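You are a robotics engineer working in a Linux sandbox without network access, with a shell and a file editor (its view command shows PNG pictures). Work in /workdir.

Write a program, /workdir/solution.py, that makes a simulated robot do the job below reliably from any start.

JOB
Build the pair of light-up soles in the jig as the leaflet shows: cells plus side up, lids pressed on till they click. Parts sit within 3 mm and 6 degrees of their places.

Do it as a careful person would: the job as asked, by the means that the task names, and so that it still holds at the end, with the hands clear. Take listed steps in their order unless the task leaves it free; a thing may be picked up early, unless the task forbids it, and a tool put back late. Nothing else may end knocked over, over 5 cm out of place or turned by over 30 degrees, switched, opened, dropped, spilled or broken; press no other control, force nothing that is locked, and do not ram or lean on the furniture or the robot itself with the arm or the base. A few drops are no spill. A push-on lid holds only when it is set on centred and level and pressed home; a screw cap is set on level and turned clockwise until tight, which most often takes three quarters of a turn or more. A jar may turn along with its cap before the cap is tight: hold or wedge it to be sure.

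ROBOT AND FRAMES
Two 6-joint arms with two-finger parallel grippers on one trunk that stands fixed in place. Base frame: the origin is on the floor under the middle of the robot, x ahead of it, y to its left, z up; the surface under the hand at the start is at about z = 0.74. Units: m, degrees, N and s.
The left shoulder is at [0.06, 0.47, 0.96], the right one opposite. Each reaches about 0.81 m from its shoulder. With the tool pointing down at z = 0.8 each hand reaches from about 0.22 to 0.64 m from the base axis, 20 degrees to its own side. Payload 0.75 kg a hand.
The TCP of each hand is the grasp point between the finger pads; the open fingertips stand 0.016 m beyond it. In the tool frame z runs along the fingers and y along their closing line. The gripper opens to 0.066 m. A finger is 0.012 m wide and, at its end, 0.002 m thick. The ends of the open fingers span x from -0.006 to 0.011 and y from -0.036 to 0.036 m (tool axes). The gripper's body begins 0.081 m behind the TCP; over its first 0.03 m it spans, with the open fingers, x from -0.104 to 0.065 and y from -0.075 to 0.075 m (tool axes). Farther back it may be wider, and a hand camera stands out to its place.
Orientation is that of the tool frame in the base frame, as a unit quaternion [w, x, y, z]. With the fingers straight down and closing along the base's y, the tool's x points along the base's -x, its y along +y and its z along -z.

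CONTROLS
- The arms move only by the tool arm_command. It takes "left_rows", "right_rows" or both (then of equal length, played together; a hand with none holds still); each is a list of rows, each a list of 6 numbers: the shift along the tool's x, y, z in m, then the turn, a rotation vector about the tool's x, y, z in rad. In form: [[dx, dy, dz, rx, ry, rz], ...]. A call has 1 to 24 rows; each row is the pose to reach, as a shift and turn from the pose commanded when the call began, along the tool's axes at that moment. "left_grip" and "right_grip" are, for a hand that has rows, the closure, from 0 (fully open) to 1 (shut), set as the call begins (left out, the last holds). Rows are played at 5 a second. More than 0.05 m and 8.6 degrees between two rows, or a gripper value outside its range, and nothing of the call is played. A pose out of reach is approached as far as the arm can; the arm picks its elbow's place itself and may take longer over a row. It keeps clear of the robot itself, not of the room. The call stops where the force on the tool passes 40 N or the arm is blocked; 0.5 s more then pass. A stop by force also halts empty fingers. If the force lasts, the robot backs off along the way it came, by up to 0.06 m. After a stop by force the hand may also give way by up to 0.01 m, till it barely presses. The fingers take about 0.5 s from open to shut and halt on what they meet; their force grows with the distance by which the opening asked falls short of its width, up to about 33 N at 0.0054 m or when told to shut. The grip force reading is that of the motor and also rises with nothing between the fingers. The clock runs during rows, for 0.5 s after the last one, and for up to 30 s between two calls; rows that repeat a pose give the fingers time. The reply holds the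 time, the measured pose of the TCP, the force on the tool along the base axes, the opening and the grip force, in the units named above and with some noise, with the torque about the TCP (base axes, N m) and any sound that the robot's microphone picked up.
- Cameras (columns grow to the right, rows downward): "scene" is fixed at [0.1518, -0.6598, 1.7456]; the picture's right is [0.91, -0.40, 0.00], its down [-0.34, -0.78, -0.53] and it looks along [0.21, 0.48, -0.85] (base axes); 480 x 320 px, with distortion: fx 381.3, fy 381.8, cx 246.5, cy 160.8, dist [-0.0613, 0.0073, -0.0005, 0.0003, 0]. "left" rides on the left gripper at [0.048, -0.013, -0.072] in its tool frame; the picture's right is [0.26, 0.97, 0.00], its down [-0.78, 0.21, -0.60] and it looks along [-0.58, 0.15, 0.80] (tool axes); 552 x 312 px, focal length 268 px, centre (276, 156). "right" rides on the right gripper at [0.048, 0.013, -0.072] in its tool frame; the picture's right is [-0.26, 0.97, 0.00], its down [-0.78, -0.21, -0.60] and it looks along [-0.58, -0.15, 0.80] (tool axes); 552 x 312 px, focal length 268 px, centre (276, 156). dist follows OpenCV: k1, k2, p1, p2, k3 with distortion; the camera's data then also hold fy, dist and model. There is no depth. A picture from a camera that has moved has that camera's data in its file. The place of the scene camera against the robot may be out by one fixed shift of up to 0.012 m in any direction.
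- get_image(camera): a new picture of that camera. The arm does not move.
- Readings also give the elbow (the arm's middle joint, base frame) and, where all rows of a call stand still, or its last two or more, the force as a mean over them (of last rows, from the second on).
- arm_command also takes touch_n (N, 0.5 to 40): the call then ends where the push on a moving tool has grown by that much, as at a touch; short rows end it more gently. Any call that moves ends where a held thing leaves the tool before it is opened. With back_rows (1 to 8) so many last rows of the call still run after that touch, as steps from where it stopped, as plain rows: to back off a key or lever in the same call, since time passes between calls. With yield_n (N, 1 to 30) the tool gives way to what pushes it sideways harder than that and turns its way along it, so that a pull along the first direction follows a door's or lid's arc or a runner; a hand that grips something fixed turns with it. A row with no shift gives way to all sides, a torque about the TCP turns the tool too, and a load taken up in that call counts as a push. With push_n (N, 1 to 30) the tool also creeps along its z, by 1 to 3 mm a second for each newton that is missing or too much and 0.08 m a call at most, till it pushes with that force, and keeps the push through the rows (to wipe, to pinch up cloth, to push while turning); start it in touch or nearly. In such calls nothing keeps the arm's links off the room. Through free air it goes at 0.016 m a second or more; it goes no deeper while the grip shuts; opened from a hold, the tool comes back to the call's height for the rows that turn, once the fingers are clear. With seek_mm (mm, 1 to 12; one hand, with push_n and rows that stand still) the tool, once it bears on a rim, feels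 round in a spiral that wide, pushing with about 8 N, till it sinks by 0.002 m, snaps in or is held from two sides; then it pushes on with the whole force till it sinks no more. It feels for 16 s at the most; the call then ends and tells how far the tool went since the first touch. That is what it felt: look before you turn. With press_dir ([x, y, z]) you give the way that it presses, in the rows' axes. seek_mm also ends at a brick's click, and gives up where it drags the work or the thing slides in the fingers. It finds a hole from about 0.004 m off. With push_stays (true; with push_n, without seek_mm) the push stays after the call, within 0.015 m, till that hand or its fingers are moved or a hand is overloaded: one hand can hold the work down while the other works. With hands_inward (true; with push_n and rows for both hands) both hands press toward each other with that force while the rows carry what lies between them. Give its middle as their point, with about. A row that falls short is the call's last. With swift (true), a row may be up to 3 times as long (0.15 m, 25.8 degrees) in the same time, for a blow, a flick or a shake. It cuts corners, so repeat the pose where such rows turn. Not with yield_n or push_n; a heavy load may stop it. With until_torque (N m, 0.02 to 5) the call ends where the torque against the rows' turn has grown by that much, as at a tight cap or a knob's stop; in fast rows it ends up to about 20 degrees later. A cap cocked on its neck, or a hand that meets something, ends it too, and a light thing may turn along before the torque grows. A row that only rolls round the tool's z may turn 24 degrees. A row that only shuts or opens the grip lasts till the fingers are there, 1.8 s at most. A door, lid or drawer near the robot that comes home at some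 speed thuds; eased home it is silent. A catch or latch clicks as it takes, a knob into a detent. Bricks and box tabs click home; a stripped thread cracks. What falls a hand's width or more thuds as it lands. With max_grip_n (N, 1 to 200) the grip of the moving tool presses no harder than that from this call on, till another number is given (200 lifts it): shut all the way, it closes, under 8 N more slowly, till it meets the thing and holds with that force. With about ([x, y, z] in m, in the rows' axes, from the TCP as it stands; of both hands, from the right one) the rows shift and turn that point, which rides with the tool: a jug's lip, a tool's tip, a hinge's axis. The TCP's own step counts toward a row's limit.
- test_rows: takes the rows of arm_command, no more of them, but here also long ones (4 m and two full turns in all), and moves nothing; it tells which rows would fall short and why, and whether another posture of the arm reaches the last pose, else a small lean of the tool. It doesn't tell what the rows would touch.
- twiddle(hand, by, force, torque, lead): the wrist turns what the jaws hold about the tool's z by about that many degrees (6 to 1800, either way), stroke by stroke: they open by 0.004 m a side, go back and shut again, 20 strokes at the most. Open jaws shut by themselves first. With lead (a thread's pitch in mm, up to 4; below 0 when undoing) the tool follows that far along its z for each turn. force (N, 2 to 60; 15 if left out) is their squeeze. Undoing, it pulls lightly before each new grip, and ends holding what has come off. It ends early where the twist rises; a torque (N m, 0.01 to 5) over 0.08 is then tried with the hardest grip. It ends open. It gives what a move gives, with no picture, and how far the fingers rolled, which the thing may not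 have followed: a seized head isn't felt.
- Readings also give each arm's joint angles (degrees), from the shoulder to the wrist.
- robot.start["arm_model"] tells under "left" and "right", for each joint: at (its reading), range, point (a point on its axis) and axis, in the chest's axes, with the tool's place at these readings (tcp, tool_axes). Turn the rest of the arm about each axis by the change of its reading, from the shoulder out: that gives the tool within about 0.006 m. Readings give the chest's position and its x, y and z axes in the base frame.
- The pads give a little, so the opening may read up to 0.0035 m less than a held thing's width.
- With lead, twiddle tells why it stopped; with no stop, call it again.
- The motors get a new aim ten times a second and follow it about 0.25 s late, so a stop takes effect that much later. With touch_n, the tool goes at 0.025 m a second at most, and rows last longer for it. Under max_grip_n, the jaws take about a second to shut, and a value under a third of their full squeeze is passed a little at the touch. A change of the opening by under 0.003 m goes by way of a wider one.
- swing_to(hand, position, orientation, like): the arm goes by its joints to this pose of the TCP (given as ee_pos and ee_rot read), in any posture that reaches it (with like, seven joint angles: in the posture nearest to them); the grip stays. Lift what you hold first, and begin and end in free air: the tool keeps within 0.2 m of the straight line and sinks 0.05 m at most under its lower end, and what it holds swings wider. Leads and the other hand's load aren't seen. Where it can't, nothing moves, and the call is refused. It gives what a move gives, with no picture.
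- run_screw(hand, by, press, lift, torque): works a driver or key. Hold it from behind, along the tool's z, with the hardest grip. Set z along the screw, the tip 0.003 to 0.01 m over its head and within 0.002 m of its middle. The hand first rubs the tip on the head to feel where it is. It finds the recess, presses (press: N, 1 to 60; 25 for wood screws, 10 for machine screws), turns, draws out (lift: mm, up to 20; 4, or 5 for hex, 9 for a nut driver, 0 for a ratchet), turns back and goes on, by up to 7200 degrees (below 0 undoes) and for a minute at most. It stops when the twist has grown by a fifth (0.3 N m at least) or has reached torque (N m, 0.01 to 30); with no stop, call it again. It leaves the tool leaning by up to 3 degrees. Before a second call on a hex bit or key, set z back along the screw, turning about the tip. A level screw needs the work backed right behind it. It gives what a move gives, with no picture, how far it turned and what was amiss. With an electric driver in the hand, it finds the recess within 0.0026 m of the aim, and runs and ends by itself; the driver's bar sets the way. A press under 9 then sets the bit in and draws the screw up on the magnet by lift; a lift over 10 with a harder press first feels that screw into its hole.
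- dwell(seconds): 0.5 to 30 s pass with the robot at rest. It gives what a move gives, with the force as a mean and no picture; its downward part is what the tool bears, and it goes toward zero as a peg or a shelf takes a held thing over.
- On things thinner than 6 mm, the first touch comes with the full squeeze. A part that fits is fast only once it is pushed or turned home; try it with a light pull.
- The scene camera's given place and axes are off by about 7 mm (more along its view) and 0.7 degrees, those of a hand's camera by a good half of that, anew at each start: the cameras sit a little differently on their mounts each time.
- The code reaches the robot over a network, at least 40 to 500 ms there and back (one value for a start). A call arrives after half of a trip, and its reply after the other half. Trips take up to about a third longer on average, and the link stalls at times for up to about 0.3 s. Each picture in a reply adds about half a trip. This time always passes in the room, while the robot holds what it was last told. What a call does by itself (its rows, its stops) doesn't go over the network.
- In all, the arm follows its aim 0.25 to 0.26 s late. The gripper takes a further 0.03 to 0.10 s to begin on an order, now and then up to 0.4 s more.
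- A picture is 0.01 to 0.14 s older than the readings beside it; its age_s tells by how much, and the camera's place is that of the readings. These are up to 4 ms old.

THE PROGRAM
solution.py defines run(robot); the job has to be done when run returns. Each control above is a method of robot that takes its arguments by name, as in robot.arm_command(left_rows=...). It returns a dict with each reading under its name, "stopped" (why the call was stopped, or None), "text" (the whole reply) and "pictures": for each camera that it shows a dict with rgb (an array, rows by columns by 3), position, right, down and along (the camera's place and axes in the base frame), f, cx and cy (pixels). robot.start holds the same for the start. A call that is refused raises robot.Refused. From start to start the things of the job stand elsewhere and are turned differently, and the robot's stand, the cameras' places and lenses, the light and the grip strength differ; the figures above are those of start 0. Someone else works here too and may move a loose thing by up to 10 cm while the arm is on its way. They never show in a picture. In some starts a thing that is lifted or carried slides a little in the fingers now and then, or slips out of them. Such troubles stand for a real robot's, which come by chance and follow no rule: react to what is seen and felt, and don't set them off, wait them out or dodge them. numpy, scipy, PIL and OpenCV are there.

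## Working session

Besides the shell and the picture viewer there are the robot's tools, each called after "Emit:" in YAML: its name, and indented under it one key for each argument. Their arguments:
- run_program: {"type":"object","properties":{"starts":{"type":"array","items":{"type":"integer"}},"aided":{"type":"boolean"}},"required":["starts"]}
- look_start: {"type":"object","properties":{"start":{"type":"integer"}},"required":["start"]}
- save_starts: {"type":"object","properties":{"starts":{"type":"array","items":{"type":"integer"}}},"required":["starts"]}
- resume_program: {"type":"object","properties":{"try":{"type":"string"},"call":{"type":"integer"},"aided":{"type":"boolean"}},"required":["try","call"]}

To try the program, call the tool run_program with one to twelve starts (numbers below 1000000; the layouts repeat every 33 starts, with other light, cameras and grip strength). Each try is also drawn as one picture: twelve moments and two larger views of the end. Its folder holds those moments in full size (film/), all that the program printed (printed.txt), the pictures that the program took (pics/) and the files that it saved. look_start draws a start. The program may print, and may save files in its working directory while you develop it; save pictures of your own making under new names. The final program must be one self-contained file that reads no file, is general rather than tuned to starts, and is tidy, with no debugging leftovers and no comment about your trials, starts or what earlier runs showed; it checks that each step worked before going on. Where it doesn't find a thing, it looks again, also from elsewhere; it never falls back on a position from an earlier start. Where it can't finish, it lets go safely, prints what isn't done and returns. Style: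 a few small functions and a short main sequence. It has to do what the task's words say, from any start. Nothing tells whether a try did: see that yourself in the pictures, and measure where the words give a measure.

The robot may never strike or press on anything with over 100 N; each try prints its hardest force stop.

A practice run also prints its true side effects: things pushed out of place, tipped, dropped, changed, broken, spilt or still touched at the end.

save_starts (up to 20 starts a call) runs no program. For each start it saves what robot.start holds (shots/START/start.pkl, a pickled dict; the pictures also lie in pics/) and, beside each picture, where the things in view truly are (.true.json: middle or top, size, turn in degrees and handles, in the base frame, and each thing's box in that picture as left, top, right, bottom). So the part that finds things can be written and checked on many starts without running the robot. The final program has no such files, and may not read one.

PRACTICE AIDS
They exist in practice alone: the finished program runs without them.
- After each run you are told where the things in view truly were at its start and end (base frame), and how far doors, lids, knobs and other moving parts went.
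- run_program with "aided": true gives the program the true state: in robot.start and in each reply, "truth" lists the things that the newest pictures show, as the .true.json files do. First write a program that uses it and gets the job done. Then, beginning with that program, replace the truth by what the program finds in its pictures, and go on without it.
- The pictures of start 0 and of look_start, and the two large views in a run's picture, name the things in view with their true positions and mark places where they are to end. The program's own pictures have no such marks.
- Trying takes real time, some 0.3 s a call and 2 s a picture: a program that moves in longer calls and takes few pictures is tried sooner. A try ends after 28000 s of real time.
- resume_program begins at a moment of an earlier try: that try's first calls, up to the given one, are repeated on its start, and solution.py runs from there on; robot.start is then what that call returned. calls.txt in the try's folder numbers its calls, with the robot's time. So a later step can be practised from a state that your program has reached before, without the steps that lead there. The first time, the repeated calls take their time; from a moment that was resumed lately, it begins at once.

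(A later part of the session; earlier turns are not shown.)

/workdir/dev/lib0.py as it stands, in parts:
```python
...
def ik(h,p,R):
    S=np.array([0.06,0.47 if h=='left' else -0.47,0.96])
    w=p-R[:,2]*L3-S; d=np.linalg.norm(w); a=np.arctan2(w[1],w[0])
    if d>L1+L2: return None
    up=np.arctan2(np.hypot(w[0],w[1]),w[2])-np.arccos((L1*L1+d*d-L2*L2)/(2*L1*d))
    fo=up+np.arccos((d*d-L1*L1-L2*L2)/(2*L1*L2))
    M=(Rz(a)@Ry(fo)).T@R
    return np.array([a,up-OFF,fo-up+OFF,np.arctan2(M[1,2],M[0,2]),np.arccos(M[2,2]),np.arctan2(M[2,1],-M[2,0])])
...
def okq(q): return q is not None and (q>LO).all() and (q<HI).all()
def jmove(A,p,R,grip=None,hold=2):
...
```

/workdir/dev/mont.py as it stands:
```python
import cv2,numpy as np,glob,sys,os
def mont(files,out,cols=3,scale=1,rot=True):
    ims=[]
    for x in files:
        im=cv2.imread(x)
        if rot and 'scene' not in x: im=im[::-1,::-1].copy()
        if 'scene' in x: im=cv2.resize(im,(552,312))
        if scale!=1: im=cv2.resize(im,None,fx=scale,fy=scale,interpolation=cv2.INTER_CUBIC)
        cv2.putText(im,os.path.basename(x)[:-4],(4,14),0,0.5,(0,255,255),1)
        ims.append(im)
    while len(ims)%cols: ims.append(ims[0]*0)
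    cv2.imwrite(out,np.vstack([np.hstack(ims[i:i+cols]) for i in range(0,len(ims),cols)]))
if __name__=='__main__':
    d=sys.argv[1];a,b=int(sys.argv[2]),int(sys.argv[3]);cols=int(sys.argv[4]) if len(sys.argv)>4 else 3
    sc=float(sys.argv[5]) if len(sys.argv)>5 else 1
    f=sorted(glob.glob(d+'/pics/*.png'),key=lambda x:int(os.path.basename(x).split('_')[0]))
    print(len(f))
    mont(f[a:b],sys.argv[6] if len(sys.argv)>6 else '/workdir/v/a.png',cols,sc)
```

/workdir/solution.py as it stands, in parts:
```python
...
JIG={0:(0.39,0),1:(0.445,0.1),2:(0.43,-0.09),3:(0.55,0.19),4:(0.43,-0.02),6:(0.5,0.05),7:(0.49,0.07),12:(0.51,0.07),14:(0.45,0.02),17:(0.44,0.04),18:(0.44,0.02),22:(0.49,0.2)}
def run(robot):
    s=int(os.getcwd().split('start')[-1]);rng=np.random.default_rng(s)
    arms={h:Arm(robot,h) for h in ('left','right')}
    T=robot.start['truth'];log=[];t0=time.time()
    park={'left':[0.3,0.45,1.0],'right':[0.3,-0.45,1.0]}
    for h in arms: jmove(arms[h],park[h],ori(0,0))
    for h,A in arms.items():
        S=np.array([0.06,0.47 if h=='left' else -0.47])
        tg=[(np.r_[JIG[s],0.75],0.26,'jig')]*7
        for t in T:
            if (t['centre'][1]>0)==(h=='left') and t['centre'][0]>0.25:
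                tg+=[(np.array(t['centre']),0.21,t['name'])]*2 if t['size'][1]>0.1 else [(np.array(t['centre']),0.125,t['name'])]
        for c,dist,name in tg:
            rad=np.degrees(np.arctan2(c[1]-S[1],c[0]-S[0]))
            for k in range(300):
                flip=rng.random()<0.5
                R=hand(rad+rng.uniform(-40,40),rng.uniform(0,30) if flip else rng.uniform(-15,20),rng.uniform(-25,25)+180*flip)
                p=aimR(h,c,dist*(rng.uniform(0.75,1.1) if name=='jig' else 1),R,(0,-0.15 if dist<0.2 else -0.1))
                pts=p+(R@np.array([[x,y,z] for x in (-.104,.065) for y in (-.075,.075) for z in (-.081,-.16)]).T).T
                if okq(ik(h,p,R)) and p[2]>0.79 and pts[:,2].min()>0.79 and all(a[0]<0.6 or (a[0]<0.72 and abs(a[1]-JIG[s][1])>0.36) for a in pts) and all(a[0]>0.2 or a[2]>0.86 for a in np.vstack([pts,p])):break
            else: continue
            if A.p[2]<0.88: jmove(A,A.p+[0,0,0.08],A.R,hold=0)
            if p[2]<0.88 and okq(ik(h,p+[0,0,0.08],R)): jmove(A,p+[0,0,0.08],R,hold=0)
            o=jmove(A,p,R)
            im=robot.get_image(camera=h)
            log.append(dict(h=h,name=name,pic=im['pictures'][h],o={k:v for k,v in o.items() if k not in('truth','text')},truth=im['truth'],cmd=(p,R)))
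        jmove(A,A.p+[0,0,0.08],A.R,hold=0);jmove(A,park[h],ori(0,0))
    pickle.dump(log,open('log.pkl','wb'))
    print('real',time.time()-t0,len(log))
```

Emit:
run_program:
  starts: [0,1,2,6,14,22]
  aided: true

```text
start 0: the program ran to its end; ended at 165 s after 81 calls; force stops 0; side effects: none; picture: runs/007_start0/film.png
truly, at the start (base frame, m): left outsole middle [0.465, 0.182, 0.747], turned -90.0 degrees; left midsole middle [0.501, -0.494, 0.749], turned -65.0 degrees; left ball cushion middle [0.269, 0.222, 0.744], turned -178.0 degrees; left toe cushion middle [0.273, -0.359, 0.744], turned 76.0 degrees; shank middle [0.317, 0.162, 0.744], turned 167.0 degrees; heel light middle [0.594, 0.402, 0.748], turned -67.0 degrees; coin cell middle [0.404, 0.41, 0.758], turned -89.0 degrees; right outsole middle [0.402, -0.23, 0.747], turned 101.0 degrees; right midsole middle [0.511, 0.298, 0.749], turned -84.0 degrees; right ball cushion middle [0.253, -0.224, 0.744], turned 128.0 degrees; right toe cushion middle [0.195, 0.112, 0.744], turned -46.0 degrees; shank middle [0.196, -0.287, 0.744], turned 109.0 degrees; heel light middle [0.363, -0.333, 0.748], turned -26.0 degrees; coin cell middle [0.568, -0.368, 0.758], turned -127.0 degrees; cell lid middle [0.279, 0.414, 0.745], turned -20.0 degrees; cell lid middle [0.571, -0.095, 0.745], turned -63.0 degrees
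truly, at the end (base frame, m): left outsole middle [0.465, 0.182, 0.747], turned -90.0 degrees; left midsole middle [0.501, -0.494, 0.749], turned -65.0 degrees; left ball cushion middle [0.269, 0.222, 0.744], turned -178.0 degrees; left toe cushion middle [0.273, -0.359, 0.744], turned 76.0 degrees; shank middle [0.317, 0.162, 0.744], turned 167.0 degrees; heel light middle [0.594, 0.402, 0.748], turned -67.0 degrees; right outsole middle [0.402, -0.23, 0.747], turned 101.0 degrees; right midsole middle [0.511, 0.298, 0.749], turned -84.0 degrees; right ball cushion middle [0.253, -0.224, 0.744], turned 128.0 degrees; right toe cushion middle [0.195, 0.112, 0.744], turned -46.0 degrees; heel light middle [0.363, -0.333, 0.748], turned -26.0 degrees; coin cell middle [0.568, -0.368, 0.758], turned -127.0 degrees; cell lid middle [0.279, 0.414, 0.745], turned -20.0 degrees; cell lid middle [0.571, -0.095, 0.745], turned -63.0 degrees; cell rest middle [0.404, 0.41, 0.748], turned -89.0 degrees; cell rest middle [0.568, -0.368, 0.748], turned -127.0 degrees
real 199.27578377723694 24

start 1: the program ran to its end; ended at 159 s after 88 calls; force stops 0; side effects: none; picture: runs/007_start1/film.png
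truly, at the start (base frame, m): left outsole middle [0.41, 0.323, 0.747], turned -90.0 degrees; left midsole middle [0.463, -0.187, 0.749], turned -90.0 degrees; left ball cushion middle [0.511, 0.461, 0.744], turned -90.0 degrees; left toe cushion middle [0.257, -0.081, 0.744], turned -85.0 degrees; shank middle [0.372, 0.441, 0.744], turned 162.0 degrees; heel light middle [0.341, 0.502, 0.748], turned 100.0 degrees; coin cell middle [0.668, 0.472, 0.758], turned -70.0 degrees; right outsole middle [0.425, -0.049, 0.747], turned -93.0 degrees; right midsole middle [0.629, 0.57, 0.749], turned 77.0 degrees; right ball cushion middle [0.365, -0.311, 0.744], turned -150.0 degrees; right toe cushion middle [0.256, 0.055, 0.744], turned 157.0 degrees; shank middle [0.53, -0.297, 0.744], turned -68.0 degrees; heel light middle [0.266, -0.141, 0.748], turned 79.0 degrees; coin cell middle [0.61, -0.288, 0.758], turned -85.0 degrees; cell lid middle [0.267, 0.484, 0.745], turned -72.0 degrees; cell lid middle [0.615, -0.209, 0.745], turned -169.0 degrees
truly, at the end (base frame, m): left outsole middle [0.41, 0.323, 0.747], turned -90.0 degrees; left midsole middle [0.463, -0.187, 0.749], turned -90.0 degrees; left ball cushion middle [0.511, 0.461, 0.744], turned -90.0 degrees; left toe cushion middle [0.257, -0.081, 0.744], turned -85.0 degrees; shank middle [0.372, 0.441, 0.744], turned 162.0 degrees; coin cell middle [0.668, 0.472, 0.758], turned -70.0 degrees; right outsole middle [0.425, -0.049, 0.747], turned -93.0 degrees; right midsole middle [0.629, 0.57, 0.749], turned 77.0 degrees; right ball cushion middle [0.365, -0.311, 0.744], turned -150.0 degrees; right toe cushion middle [0.256, 0.055, 0.744], turned 157.0 degrees; shank middle [0.53, -0.297, 0.744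], turned -68.0 degrees; heel light middle [0.266, -0.141, 0.748], turned 79.0 degrees; coin cell middle [0.61, -0.288, 0.758], turned -85.0 degrees; cell lid middle [0.267, 0.484, 0.745], turned -72.0 degrees; cell lid middle [0.615, -0.209, 0.745], turned -169.0 degrees; cell rest middle [0.61, -0.288, 0.748], turned -85.0 degrees
real 189.57573986053467 23

start 2: the program ran to its end; ended at 134 s after 83 calls; force stops 0; side effects: none; picture: runs/007_start2/film.png
truly, at the start (base frame, m): left outsole middle [0.442, 0.12, 0.747], turned -91.0 degrees; left midsole middle [0.398, -0.587, 0.749], turned -82.0 degrees; left ball cushion middle [0.249, -0.003, 0.744], turned 1.0 degrees; left toe cushion middle [0.598, -0.256, 0.744], turned 119.0 degrees; shank middle [0.376, 0.393, 0.744], turned 90.0 degrees; heel light middle [0.458, 0.416, 0.748], turned 57.0 degrees; coin cell middle [0.556, 0.334, 0.758], turned -103.0 degrees; right outsole middle [0.362, -0.355, 0.747], turned 178.0 degrees; right midsole middle [0.471, 0.222, 0.749], turned -88.0 degrees; right ball cushion middle [0.264, -0.169, 0.744], turned 67.0 degrees; right toe cushion middle [0.384, 0.317, 0.744], turned -176.0 degrees; shank middle [0.256, -0.293, 0.744], turned 0.0 degrees; heel light middle [0.703, -0.34, 0.748], turned -37.0 degrees; cell lid middle [0.267, 0.146, 0.745], turned 160.0 degrees; cell lid middle [0.49, -0.339, 0.745], turned 171.0 degrees; cell rest middle [0.526, -0.428, 0.748], turned -93.0 degrees
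truly, at the end (base frame, m): left outsole middle [0.442, 0.12, 0.747], turned -91.0 degrees; left midsole middle [0.398, -0.587, 0.749], turned -82.0 degrees; left toe cushion middle [0.598, -0.256, 0.744], turned 119.0 degrees; shank middle [0.376, 0.393, 0.744], turned 90.0 degrees; heel light middle [0.458, 0.416, 0.748], turned 57.0 degrees; coin cell middle [0.556, 0.334, 0.758], turned -103.0 degrees; right outsole middle [0.362, -0.355, 0.747], turned 178.0 degrees; right midsole middle [0.471, 0.222, 0.749], turned -88.0 degrees; right toe cushion middle [0.384, 0.317, 0.744], turned -176.0 degrees; heel light middle [0.703, -0.34, 0.748], turned -37.0 degrees; coin cell middle [0.526, -0.428, 0.758], turned -93.0 degrees; cell lid middle [0.267, 0.146, 0.745], turned 160.0 degrees; cell lid middle [0.49, -0.339, 0.745], turned 171.0 degrees; cell rest middle [0.526, -0.428, 0.748], turned -93.0 degrees; cell rest middle [0.556, 0.334, 0.748], turned -103.0 degrees
real 173.70821976661682 23

start 6: the program crashed; ended at 28 s after 20 calls; force stops 0; side effects: none; picture: runs/007_start6/film.png
truly, at the start (base frame, m): left outsole middle [0.448, 0.257, 0.747], turned -79.0 degrees; left midsole middle [0.438, -0.225, 0.749], turned -91.0 degrees; left ball cushion middle [0.34, 0.488, 0.744], turned 175.0 degrees; left toe cushion middle [0.304, -0.112, 0.744], turned 110.0 degrees; shank middle [0.509, 0.557, 0.744], turned -117.0 degrees; heel light middle [0.435, 0.524, 0.748], turned 74.0 degrees; coin cell middle [0.714, 0.349, 0.758], turned -95.0 degrees; right outsole middle [0.559, -0.102, 0.747], turned 96.0 degrees; right midsole middle [0.502, 0.408, 0.749], turned -119.0 degrees; right ball cushion middle [0.318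, 0.094, 0.744], turned -49.0 degrees; right toe cushion middle [0.35, 0.357, 0.744], turned -170.0 degrees; shank middle [0.426, -0.334, 0.744], turned 1.0 degrees; heel light middle [0.425, -0.102, 0.748], turned -177.0 degrees; coin cell middle [0.526, -0.326, 0.758], turned -52.0 degrees; cell lid middle [0.28, 0.292, 0.745], turned 85.0 degrees; cell lid middle [0.297, -0.304, 0.745], turned 75.0 degrees
truly, at the end (base frame, m): left outsole middle [0.448, 0.257, 0.747], turned -79.0 degrees; left midsole middle [0.438, -0.225, 0.749], turned -91.0 degrees; left ball cushion middle [0.34, 0.488, 0.744], turned 175.0 degrees; left toe cushion middle [0.304, -0.112, 0.744], turned 110.0 degrees; shank middle [0.509, 0.557, 0.744], turned -117.0 degrees; heel light middle [0.435, 0.524, 0.748], turned 74.0 degrees; coin cell middle [0.714, 0.349, 0.758], turned -95.0 degrees; right outsole middle [0.559, -0.102, 0.747], turned 96.0 degrees; right midsole middle [0.502, 0.408, 0.749], turned -119.0 degrees; right ball cushion middle [0.318, 0.094, 0.744], turned -49.0 degrees; right toe cushion middle [0.35, 0.357, 0.744], turned -170.0 degrees; shank middle [0.426, -0.334, 0.744], turned 1.0 degrees; heel light middle [0.425, -0.102, 0.748], turned -177.0 degrees; coin cell middle [0.526, -0.326, 0.758], turned -52.0 degrees; cell lid middle [0.28, 0.292, 0.745], turned 85.0 degrees; cell lid middle [0.297, -0.304, 0.745], turned 75.0 degrees
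Traceback (most recent call last):
  File "solution.py", line 26, in run
    if A.p[2]<0.88: jmove(A,A.p+[0,0,0.08],A.R,hold=0)
                    ~~~~~^^^^^^^^^^^^^^^^^^^^^^^^^^^^^
  File "/workdir/dev/lib0.py", line 56, in jmove
    W=[fk(A.h,q0+(q1-q0)*i/n) for i in range(n+1)]
                  ~~^~~
TypeError: unsupported operand type(s) for -: 'NoneType' and 'float'

start 14: the program crashed; ended at 88 s after 60 calls; force stops 0; side effects: none; picture: runs/007_start14/film.png
truly, at the start (base frame, m): left outsole middle [0.47, 0.185, 0.747], turned 89.0 degrees; left midsole middle [0.502, -0.274, 0.749], turned -88.0 degrees; left ball cushion middle [0.252, 0.1, 0.744], turned 58.0 degrees; left toe cushion middle [0.247, -0.079, 0.744], turned -12.0 degrees; shank middle [0.247, 0.307, 0.744], turned 36.0 degrees; heel light middle [0.303, 0.483, 0.748], turned -49.0 degrees; right outsole middle [0.434, -0.161, 0.747], turned -89.0 degrees; right midsole middle [0.685, 0.4, 0.749], turned 176.0 degrees; right ball cushion middle [0.284, -0.25, 0.744], turned -157.0 degrees; right toe cushion middle [0.318, 0.257, 0.744], turned -33.0 degrees; shank middle [0.309, -0.479, 0.744], turned 157.0 degrees; heel light middle [0.384, -0.386, 0.748], turned 101.0 degrees; coin cell middle [0.552, -0.4, 0.758], turned -91.0 degrees; cell lid middle [0.555, 0.302, 0.745], turned 82.0 degrees; cell lid middle [0.585, -0.021, 0.745], turned -154.0 degrees; cell rest middle [0.472, 0.298, 0.748], turned -70.0 degrees
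truly, at the end (base frame, m): left outsole middle [0.47, 0.185, 0.747], turned 89.0 degrees; left midsole middle [0.502, -0.274, 0.749], turned -88.0 degrees; left ball cushion middle [0.252, 0.1, 0.744], turned 58.0 degrees; left toe cushion middle [0.247, -0.079, 0.744], turned -12.0 degrees; right outsole middle [0.434, -0.161, 0.747], turned -89.0 degrees; right midsole middle [0.685, 0.4, 0.749], turned 176.0 degrees; right ball cushion middle [0.284, -0.25, 0.744], turned -157.0 degrees; shank middle [0.309, -0.479, 0.744], turned 157.0 degrees; heel light middle [0.384, -0.386, 0.748], turned 101.0 degrees; coin cell middle [0.552, -0.4, 0.758], turned -91.0 degrees; cell lid middle [0.555, 0.302, 0.745], turned 82.0 degrees; cell lid middle [0.585, -0.021, 0.745], turned -154.0 degrees; sole leaflet middle [0.755, 0.016, 0.873], turned -91.0 degrees
Traceback (most recent call last):
  File "solution.py", line 26, in run
    if A.p[2]<0.88: jmove(A,A.p+[0,0,0.08],A.R,hold=0)
                    ~~~~~^^^^^^^^^^^^^^^^^^^^^^^^^^^^^
  File "/workdir/dev/lib0.py", line 56, in jmove
    W=[fk(A.h,q0+(q1-q0)*i/n) for i in range(n+1)]
                  ~~^~~
TypeError: unsupported operand type(s) for -: 'NoneType' and 'float'

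start 22: the program crashed; ended at 62 s after 34 calls; force stops 0; side effects: none; picture: runs/007_start22/film.png
truly, at the start (base frame, m): left outsole middle [0.636, 0.337, 0.747], turned -177.0 degrees; left midsole middle [0.521, -0.122, 0.749], turned -83.0 degrees; left ball cushion middle [0.298, 0.189, 0.744], turned -51.0 degrees; left toe cushion middle [0.319, -0.212, 0.744], turned -176.0 degrees; shank middle [0.63, 0.634, 0.744], turned 119.0 degrees; heel light middle [0.659, 0.559, 0.748], turned 178.0 degrees; right outsole middle [0.406, -0.006, 0.747], turned -87.0 degrees; right midsole middle [0.376, 0.327, 0.749], turned 86.0 degrees; right ball cushion middle [0.671, 0.14, 0.744], turned 73.0 degrees; right toe cushion middle [0.432, 0.574, 0.744], turned -45.0 degrees; shank middle [0.296, -0.276, 0.744], turned 59.0 degrees; heel light middle [0.677, -0.141, 0.748], turned -61.0 degrees; coin cell middle [0.629, -0.211, 0.758], turned -71.0 degrees; cell lid middle [0.589, 0.574, 0.745], turned 8.0 degrees; cell lid middle [0.522, -0.299, 0.745], turned 99.0 degrees; cell rest middle [0.629, -0.211, 0.748], turned -71.0 degrees
truly, at the end (base frame, m): left outsole middle [0.636, 0.337, 0.747], turned -177.0 degrees; left midsole middle [0.521, -0.122, 0.749], turned -83.0 degrees; left ball cushion middle [0.298, 0.189, 0.744], turned -51.0 degrees; left toe cushion middle [0.319, -0.212, 0.744], turned -176.0 degrees; shank middle [0.63, 0.634, 0.744], turned 119.0 degrees; heel light middle [0.659, 0.559, 0.748], turned 178.0 degrees; coin cell middle [0.497, 0.491, 0.758], turned -82.0 degrees; right outsole middle [0.406, -0.006, 0.747], turned -87.0 degrees; right midsole middle [0.376, 0.327, 0.749], turned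 86.0 degrees; right ball cushion middle [0.671, 0.14, 0.744], turned 73.0 degrees; right toe cushion middle [0.432, 0.574, 0.744], turned -45.0 degrees; shank middle [0.296, -0.276, 0.744], turned 59.0 degrees; heel light middle [0.677, -0.141, 0.748], turned -61.0 degrees; coin cell middle [0.629, -0.211, 0.758], turned -71.0 degrees; cell lid middle [0.589, 0.574, 0.745], turned 8.0 degrees; cell lid middle [0.522, -0.299, 0.745], turned 99.0 degrees
Traceback (most recent call last):
  File "solution.py", line 26, in run
    if A.p[2]<0.88: jmove(A,A.p+[0,0,0.08],A.R,hold=0)
                    ~~~~~^^^^^^^^^^^^^^^^^^^^^^^^^^^^^
  File "/workdir/dev/lib0.py", line 56, in jmove
    W=[fk(A.h,q0+(q1-q0)*i/n) for i in range(n+1)]
                  ~~^~~
TypeError: unsupported operand type(s) for -: 'NoneType' and 'float'
```

```bash
cd /workdir && python3 dev/mont.py runs/007_start0 3 27 4 
```

```text
27
```

View /workdir/v/a.png

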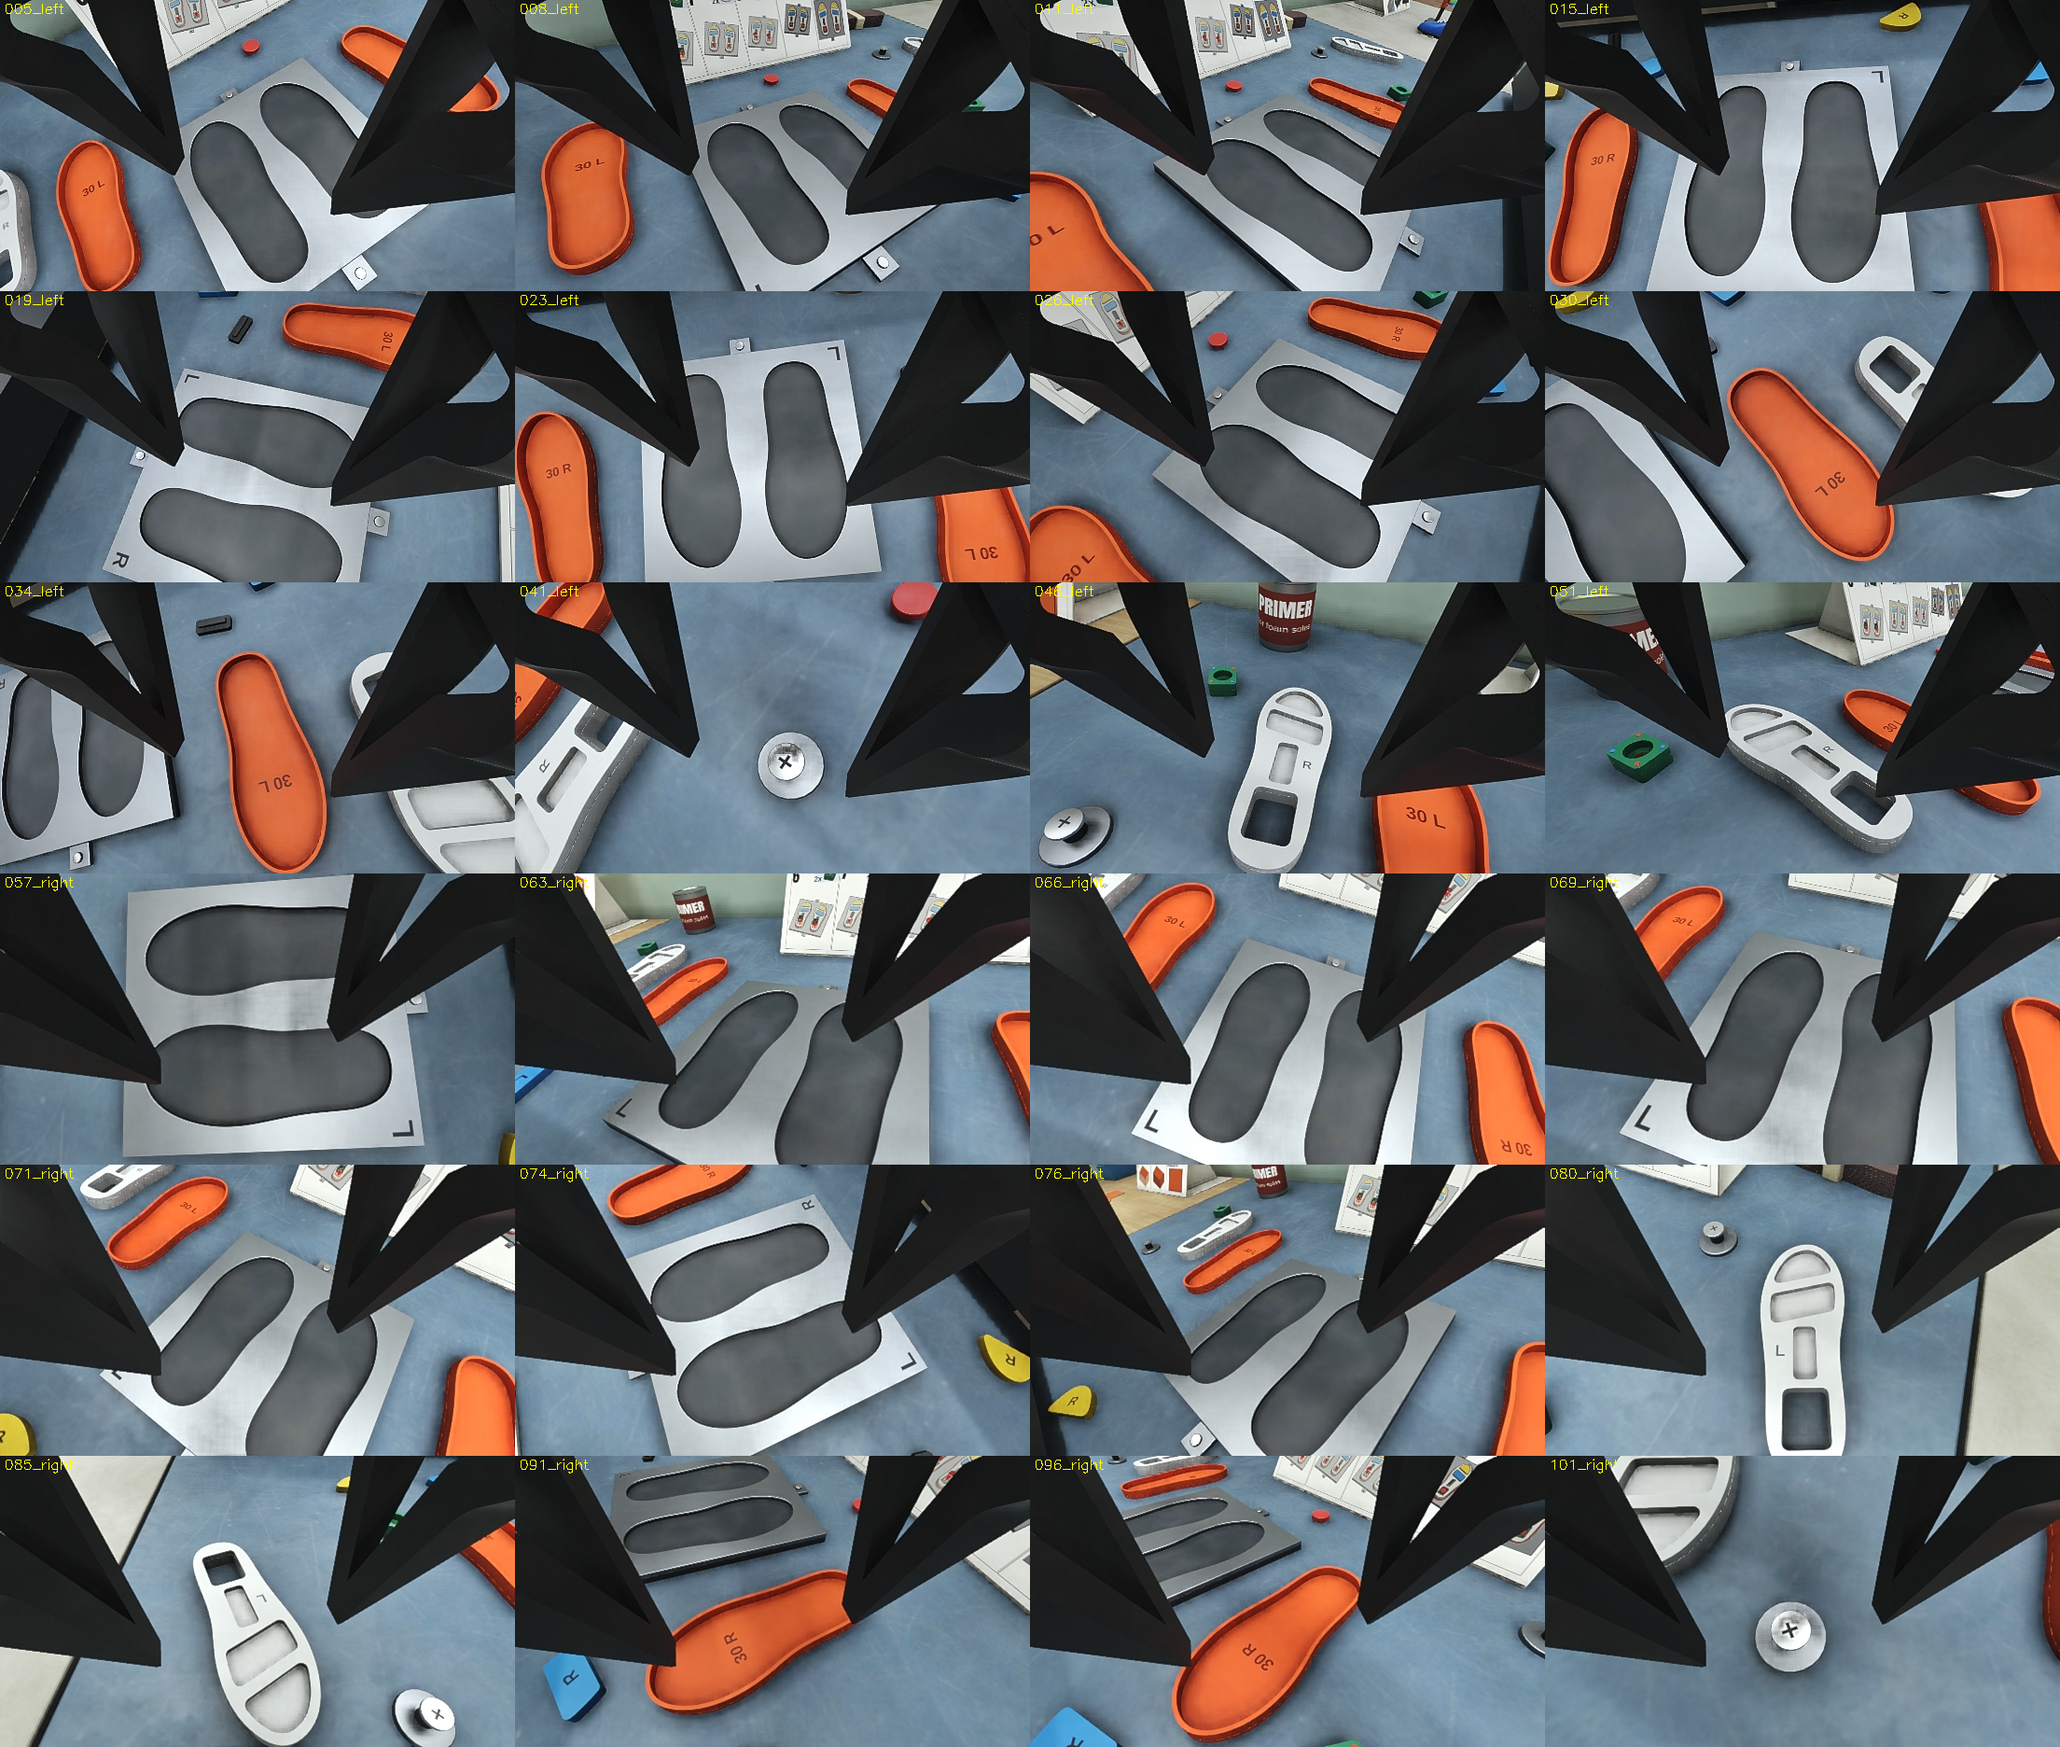

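```bash
cd /workdir && python3 - <<'EOF'
s=open('solution.py').read()
s=s.replace("[(np.r_[JIG[s],0.75],0.26,'jig')]*7","[(np.r_[JIG[s],0.75],0.26,'jig')]*4")
s=s.replace("[(np.array(t['centre']),0.21,t['name'])]*2 if t['size'][1]>0.1 else [(np.array(t['centre']),0.125,t['name'])]",
 "[(np.array(t['centre']),0.21,t['name']),(np.array(t['centre'])+np.r_[np.array([-np.sin(np.radians(t['yaw'])),np.cos(np.radians(t['yaw']))])*rng.choice([-.05,.05]),0],0.14,t['name'])] if t['size'][1]>0.1 else [(np.array(t['centre']),0.125,t['name'])]*3")
s=s.replace("p[2]>0.79 and","p[2]>0.776 and").replace("dist*(rng.uniform(0.75,1.1) if name=='jig' else 1)","dist*(rng.uniform(0.75,1.1) if name=='jig' else rng.uniform(0.9,1.1))")
s=s.replace("if A.p[2]<0.88: jmove(A,A.p+[0,0,0.08],A.R,hold=0)","if A.p[2]<0.88: up(A)").replace("jmove(A,A.p+[0,0,0.08],A.R,hold=0);jmove(A,park","up(A);jmove(A,park")
s=s.replace("if p[2]<0.88 and okq(ik(h,p+[0,0,0.08],R)): jmove(A,p+[0,0,0.08],R,hold=0)","if p[2]<0.88: jmove(A,p-R[:,2]*0.07,R,hold=0)")
s=s.replace("okq(ik(h,p,R)) and","okq(ik(h,p,R)) and okq(ik(h,p-R[:,2]*0.07,R)) and")
s=s.replace("def run","def up(A): jmove(A,A.p-A.R[:,2]*0.07,A.R,hold=0)\ndef run")
open('solution.py','w').write(s)
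EOF
```

```text
(no output)
```

Emit:
run_program:
  starts: [6,7,12,22]
  aided: true

```text
start 6: the program ran to its end; ended at 323 s after 197 calls; force stops 0; side effects: none; picture: runs/008_start6/film.png
truly, at the start (base frame, m): left outsole middle [0.448, 0.257, 0.747], turned -79.0 degrees; left midsole middle [0.438, -0.225, 0.749], turned -91.0 degrees; left ball cushion middle [0.34, 0.488, 0.744], turned 175.0 degrees; left toe cushion middle [0.304, -0.112, 0.744], turned 110.0 degrees; shank middle [0.509, 0.557, 0.744], turned -117.0 degrees; heel light middle [0.435, 0.524, 0.748], turned 74.0 degrees; coin cell middle [0.714, 0.349, 0.758], turned -95.0 degrees; right outsole middle [0.559, -0.102, 0.747], turned 96.0 degrees; right midsole middle [0.502, 0.408, 0.749], turned -119.0 degrees; right ball cushion middle [0.318, 0.094, 0.744], turned -49.0 degrees; right toe cushion middle [0.35, 0.357, 0.744], turned -170.0 degrees; shank middle [0.426, -0.334, 0.744], turned 1.0 degrees; heel light middle [0.425, -0.102, 0.748], turned -177.0 degrees; coin cell middle [0.526, -0.326, 0.758], turned -52.0 degrees; cell lid middle [0.28, 0.292, 0.745], turned 85.0 degrees; cell lid middle [0.297, -0.304, 0.745], turned 75.0 degrees
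truly, at the end (base frame, m): left outsole middle [0.448, 0.257, 0.747], turned -79.0 degrees; left midsole middle [0.438, -0.225, 0.749], turned -91.0 degrees; left ball cushion middle [0.34, 0.488, 0.744], turned 175.0 degrees; left toe cushion middle [0.304, -0.112, 0.744], turned 110.0 degrees; shank middle [0.509, 0.557, 0.744], turned -117.0 degrees; heel light middle [0.435, 0.524, 0.748], turned 74.0 degrees; coin cell middle [0.714, 0.349, 0.758], turned -95.0 degrees; right outsole middle [0.559, -0.102, 0.747], turned 96.0 degrees; right midsole middle [0.459, 0.377, 0.749], turned -130.0 degrees; right ball cushion middle [0.318, 0.094, 0.744], turned -49.0 degrees; right toe cushion middle [0.35, 0.357, 0.744], turned -170.0 degrees; coin cell middle [0.526, -0.326, 0.758], turned -52.0 degrees; cell lid middle [0.28, 0.292, 0.745], turned 85.0 degrees; cell lid middle [0.297, -0.304, 0.745], turned 75.0 degrees; cell rest middle [0.526, -0.326, 0.748], turned -52.0 degrees
real 343.5368666648865 48

start 7: the program ran to its end; ended at 303 s after 182 calls; force stops 0; side effects: none; picture: runs/008_start7/film.png
truly, at the start (base frame, m): left outsole middle [0.657, 0.213, 0.747], turned 39.0 degrees; left midsole middle [0.513, -0.221, 0.749], turned -99.0 degrees; left ball cushion middle [0.502, 0.452, 0.744], turned -173.0 degrees; left toe cushion middle [0.321, 0.202, 0.744], turned -83.0 degrees; shank middle [0.444, 0.232, 0.744], turned -144.0 degrees; heel light middle [0.392, 0.506, 0.748], turned 59.0 degrees; coin cell middle [0.595, 0.465, 0.758], turned -95.0 degrees; right outsole middle [0.599, -0.115, 0.747], turned -91.0 degrees; right midsole middle [0.447, 0.341, 0.749], turned -74.0 degrees; right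 ball cushion middle [0.329, -0.16, 0.744], turned -170.0 degrees; right toe cushion middle [0.694, 0.41, 0.744], turned 136.0 degrees; shank middle [0.335, -0.234, 0.744], turned 47.0 degrees; heel light middle [0.555, -0.39, 0.748], turned -165.0 degrees; coin cell middle [0.554, -0.313, 0.758], turned -95.0 degrees; cell lid middle [0.615, 0.55, 0.745], turned 127.0 degrees; cell lid middle [0.694, -0.291, 0.745], turned 123.0 degrees
truly, at the end (base frame, m): left outsole middle [0.657, 0.213, 0.747], turned 39.0 degrees; left midsole middle [0.513, -0.221, 0.749], turned -99.0 degrees; left ball cushion middle [0.502, 0.452, 0.744], turned -173.0 degrees; left toe cushion middle [0.342, 0.262, 0.744], turned -93.0 degrees; shank middle [0.444, 0.232, 0.744], turned -144.0 degrees; heel light middle [0.392, 0.506, 0.748], turned 59.0 degrees; coin cell middle [0.595, 0.465, 0.758], turned -95.0 degrees; right outsole middle [0.599, -0.115, 0.747], turned -91.0 degrees; right midsole middle [0.447, 0.341, 0.749], turned -74.0 degrees; right ball cushion middle [0.329, -0.16, 0.744], turned -170.0 degrees; right toe cushion middle [0.694, 0.41, 0.744], turned 136.0 degrees; shank middle [0.335, -0.234, 0.744], turned 47.0 degrees; heel light middle [0.555, -0.39, 0.748], turned -165.0 degrees; cell lid middle [0.615, 0.55, 0.745], turned 127.0 degrees; cell lid middle [0.694, -0.291, 0.745], turned 123.0 degrees; cell rest middle [0.554, -0.313, 0.748], turned -95.0 degrees
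real 328.8920593261719 44

start 12: the program ran to its end; ended at 256 s after 174 calls; force stops 0; side effects: none; picture: runs/008_start12/film.png
truly, at the start (base frame, m): left outsole middle [0.532, 0.261, 0.747], turned 92.0 degrees; left midsole middle [0.459, -0.201, 0.749], turned -92.0 degrees; left ball cushion middle [0.676, 0.271, 0.744], turned -127.0 degrees; left toe cushion middle [0.291, -0.278, 0.744], turned 59.0 degrees; shank middle [0.289, 0.178, 0.744], turned -10.0 degrees; heel light middle [0.534, 0.566, 0.748], turned -163.0 degrees; coin cell middle [0.712, 0.398, 0.758], turned -110.0 degrees; right outsole middle [0.506, -0.098, 0.747], turned -91.0 degrees; right midsole middle [0.577, 0.408, 0.749], turned -91.0 degrees; right ball cushion middle [0.293, -0.127, 0.744], turned -129.0 degrees; right toe cushion middle [0.433, 0.414, 0.744], turned 31.0 degrees; shank middle [0.3, -0.022, 0.744], turned -79.0 degrees; heel light middle [0.494, -0.378, 0.748], turned -141.0 degrees; coin cell middle [0.575, -0.306, 0.758], turned -118.0 degrees; cell lid middle [0.399, 0.338, 0.745], turned 153.0 degrees; cell lid middle [0.671, -0.212, 0.745], turned -32.0 degrees
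truly, at the end (base frame, m): left outsole middle [0.532, 0.261, 0.747], turned 92.0 degrees; left midsole middle [0.459, -0.201, 0.749], turned -92.0 degrees; left ball cushion middle [0.676, 0.271, 0.744], turned -127.0 degrees; left toe cushion middle [0.291, -0.278, 0.744], turned 59.0 degrees; shank middle [0.289, 0.178, 0.744], turned -10.0 degrees; heel light middle [0.534, 0.566, 0.748], turned -163.0 degrees; coin cell middle [0.712, 0.398, 0.758], turned -110.0 degrees; right outsole middle [0.506, -0.098, 0.747], turned -91.0 degrees; right midsole middle [0.577, 0.408, 0.749], turned -91.0 degrees; right ball cushion middle [0.293, -0.127, 0.744], turned -129.0 degrees; right toe cushion middle [0.433, 0.414, 0.744], turned 31.0 degrees; shank middle [0.3, -0.022, 0.744], turned -79.0 degrees; heel light middle [0.494, -0.378, 0.748], turned -141.0 degrees; cell lid middle [0.399, 0.338, 0.745], turned 153.0 degrees; cell rest middle [0.575, -0.306, 0.748], turned -118.0 degrees
real 278.7568037509918 43

start 22: the program ran to its end; ended at 253 s after 155 calls; force stops 0; side effects: none; picture: runs/008_start22/film.png
truly, at the start (base frame, m): left outsole middle [0.636, 0.337, 0.747], turned -177.0 degrees; left midsole middle [0.521, -0.122, 0.749], turned -83.0 degrees; left ball cushion middle [0.298, 0.189, 0.744], turned -51.0 degrees; left toe cushion middle [0.319, -0.212, 0.744], turned -176.0 degrees; shank middle [0.63, 0.634, 0.744], turned 119.0 degrees; heel light middle [0.659, 0.559, 0.748], turned 178.0 degrees; right outsole middle [0.406, -0.006, 0.747], turned -87.0 degrees; right midsole middle [0.376, 0.327, 0.749], turned 86.0 degrees; right ball cushion middle [0.671, 0.14, 0.744], turned 73.0 degrees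; right toe cushion middle [0.432, 0.574, 0.744], turned -45.0 degrees; shank middle [0.296, -0.276, 0.744], turned 59.0 degrees; heel light middle [0.677, -0.141, 0.748], turned -61.0 degrees; coin cell middle [0.629, -0.211, 0.758], turned -71.0 degrees; cell lid middle [0.589, 0.574, 0.745], turned 8.0 degrees; cell lid middle [0.522, -0.299, 0.745], turned 99.0 degrees; cell rest middle [0.629, -0.211, 0.748], turned -71.0 degrees
truly, at the end (base frame, m): left outsole middle [0.636, 0.337, 0.747], turned -177.0 degrees; left midsole middle [0.521, -0.122, 0.749], turned -83.0 degrees; left ball cushion middle [0.298, 0.189, 0.744], turned -51.0 degrees; left toe cushion middle [0.319, -0.212, 0.744], turned -176.0 degrees; shank middle [0.63, 0.634, 0.744], turned 119.0 degrees; heel light middle [0.659, 0.559, 0.748], turned 178.0 degrees; right outsole middle [0.406, -0.006, 0.747], turned -87.0 degrees; right midsole middle [0.376, 0.327, 0.749], turned 86.0 degrees; right ball cushion middle [0.671, 0.14, 0.744], turned 73.0 degrees; right toe cushion middle [0.432, 0.574, 0.744], turned -45.0 degrees; shank middle [0.296, -0.276, 0.744], turned 59.0 degrees; heel light middle [0.677, -0.141, 0.748], turned -61.0 degrees; coin cell middle [0.629, -0.211, 0.758], turned -71.0 degrees; cell lid middle [0.589, 0.574, 0.745], turned 8.0 degrees; cell lid middle [0.522, -0.299, 0.745], turned 99.0 degrees; cell rest middle [0.497, 0.491, 0.748], turned -82.0 degrees
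real 270.4006338119507 38
```

```bash
cd /workdir && cat > dev/crops.py <<'EOF'
import pickle,glob,cv2,numpy as np,sys
sys.path.insert(0,'dev')
from top import proj
rows={}
for f in sorted(glob.glob('runs/008_*/log.pkl')):
    for e in pickle.load(open(f,'rb')):
        n=e['name'].replace('left ','').replace('right ','')
        if n in('jig','outsole','midsole'):continue
        im=e['pic']['rgb'][::-1,::-1,::-1]
        rows.setdefault(n,[]).append(cv2.resize(im[120:280,196:356],None,fx=1.5,fy=1.5,interpolation=cv2.INTER_CUBIC))
print({k:len(v) for k,v in rows.items()})
cv2.imwrite('v/a.png',np.vstack([np.hstack((v[::2]+v)[:8]) for k,v in rows.items() if len(v)>5]))
EOF
python3 dev/crops.py
```

```text
{'shank': 24, 'heel light': 19, 'toe cushion': 21, 'cell lid': 18, 'ball cushion': 18, 'coin cell': 15, 'cell rest': 3}
```

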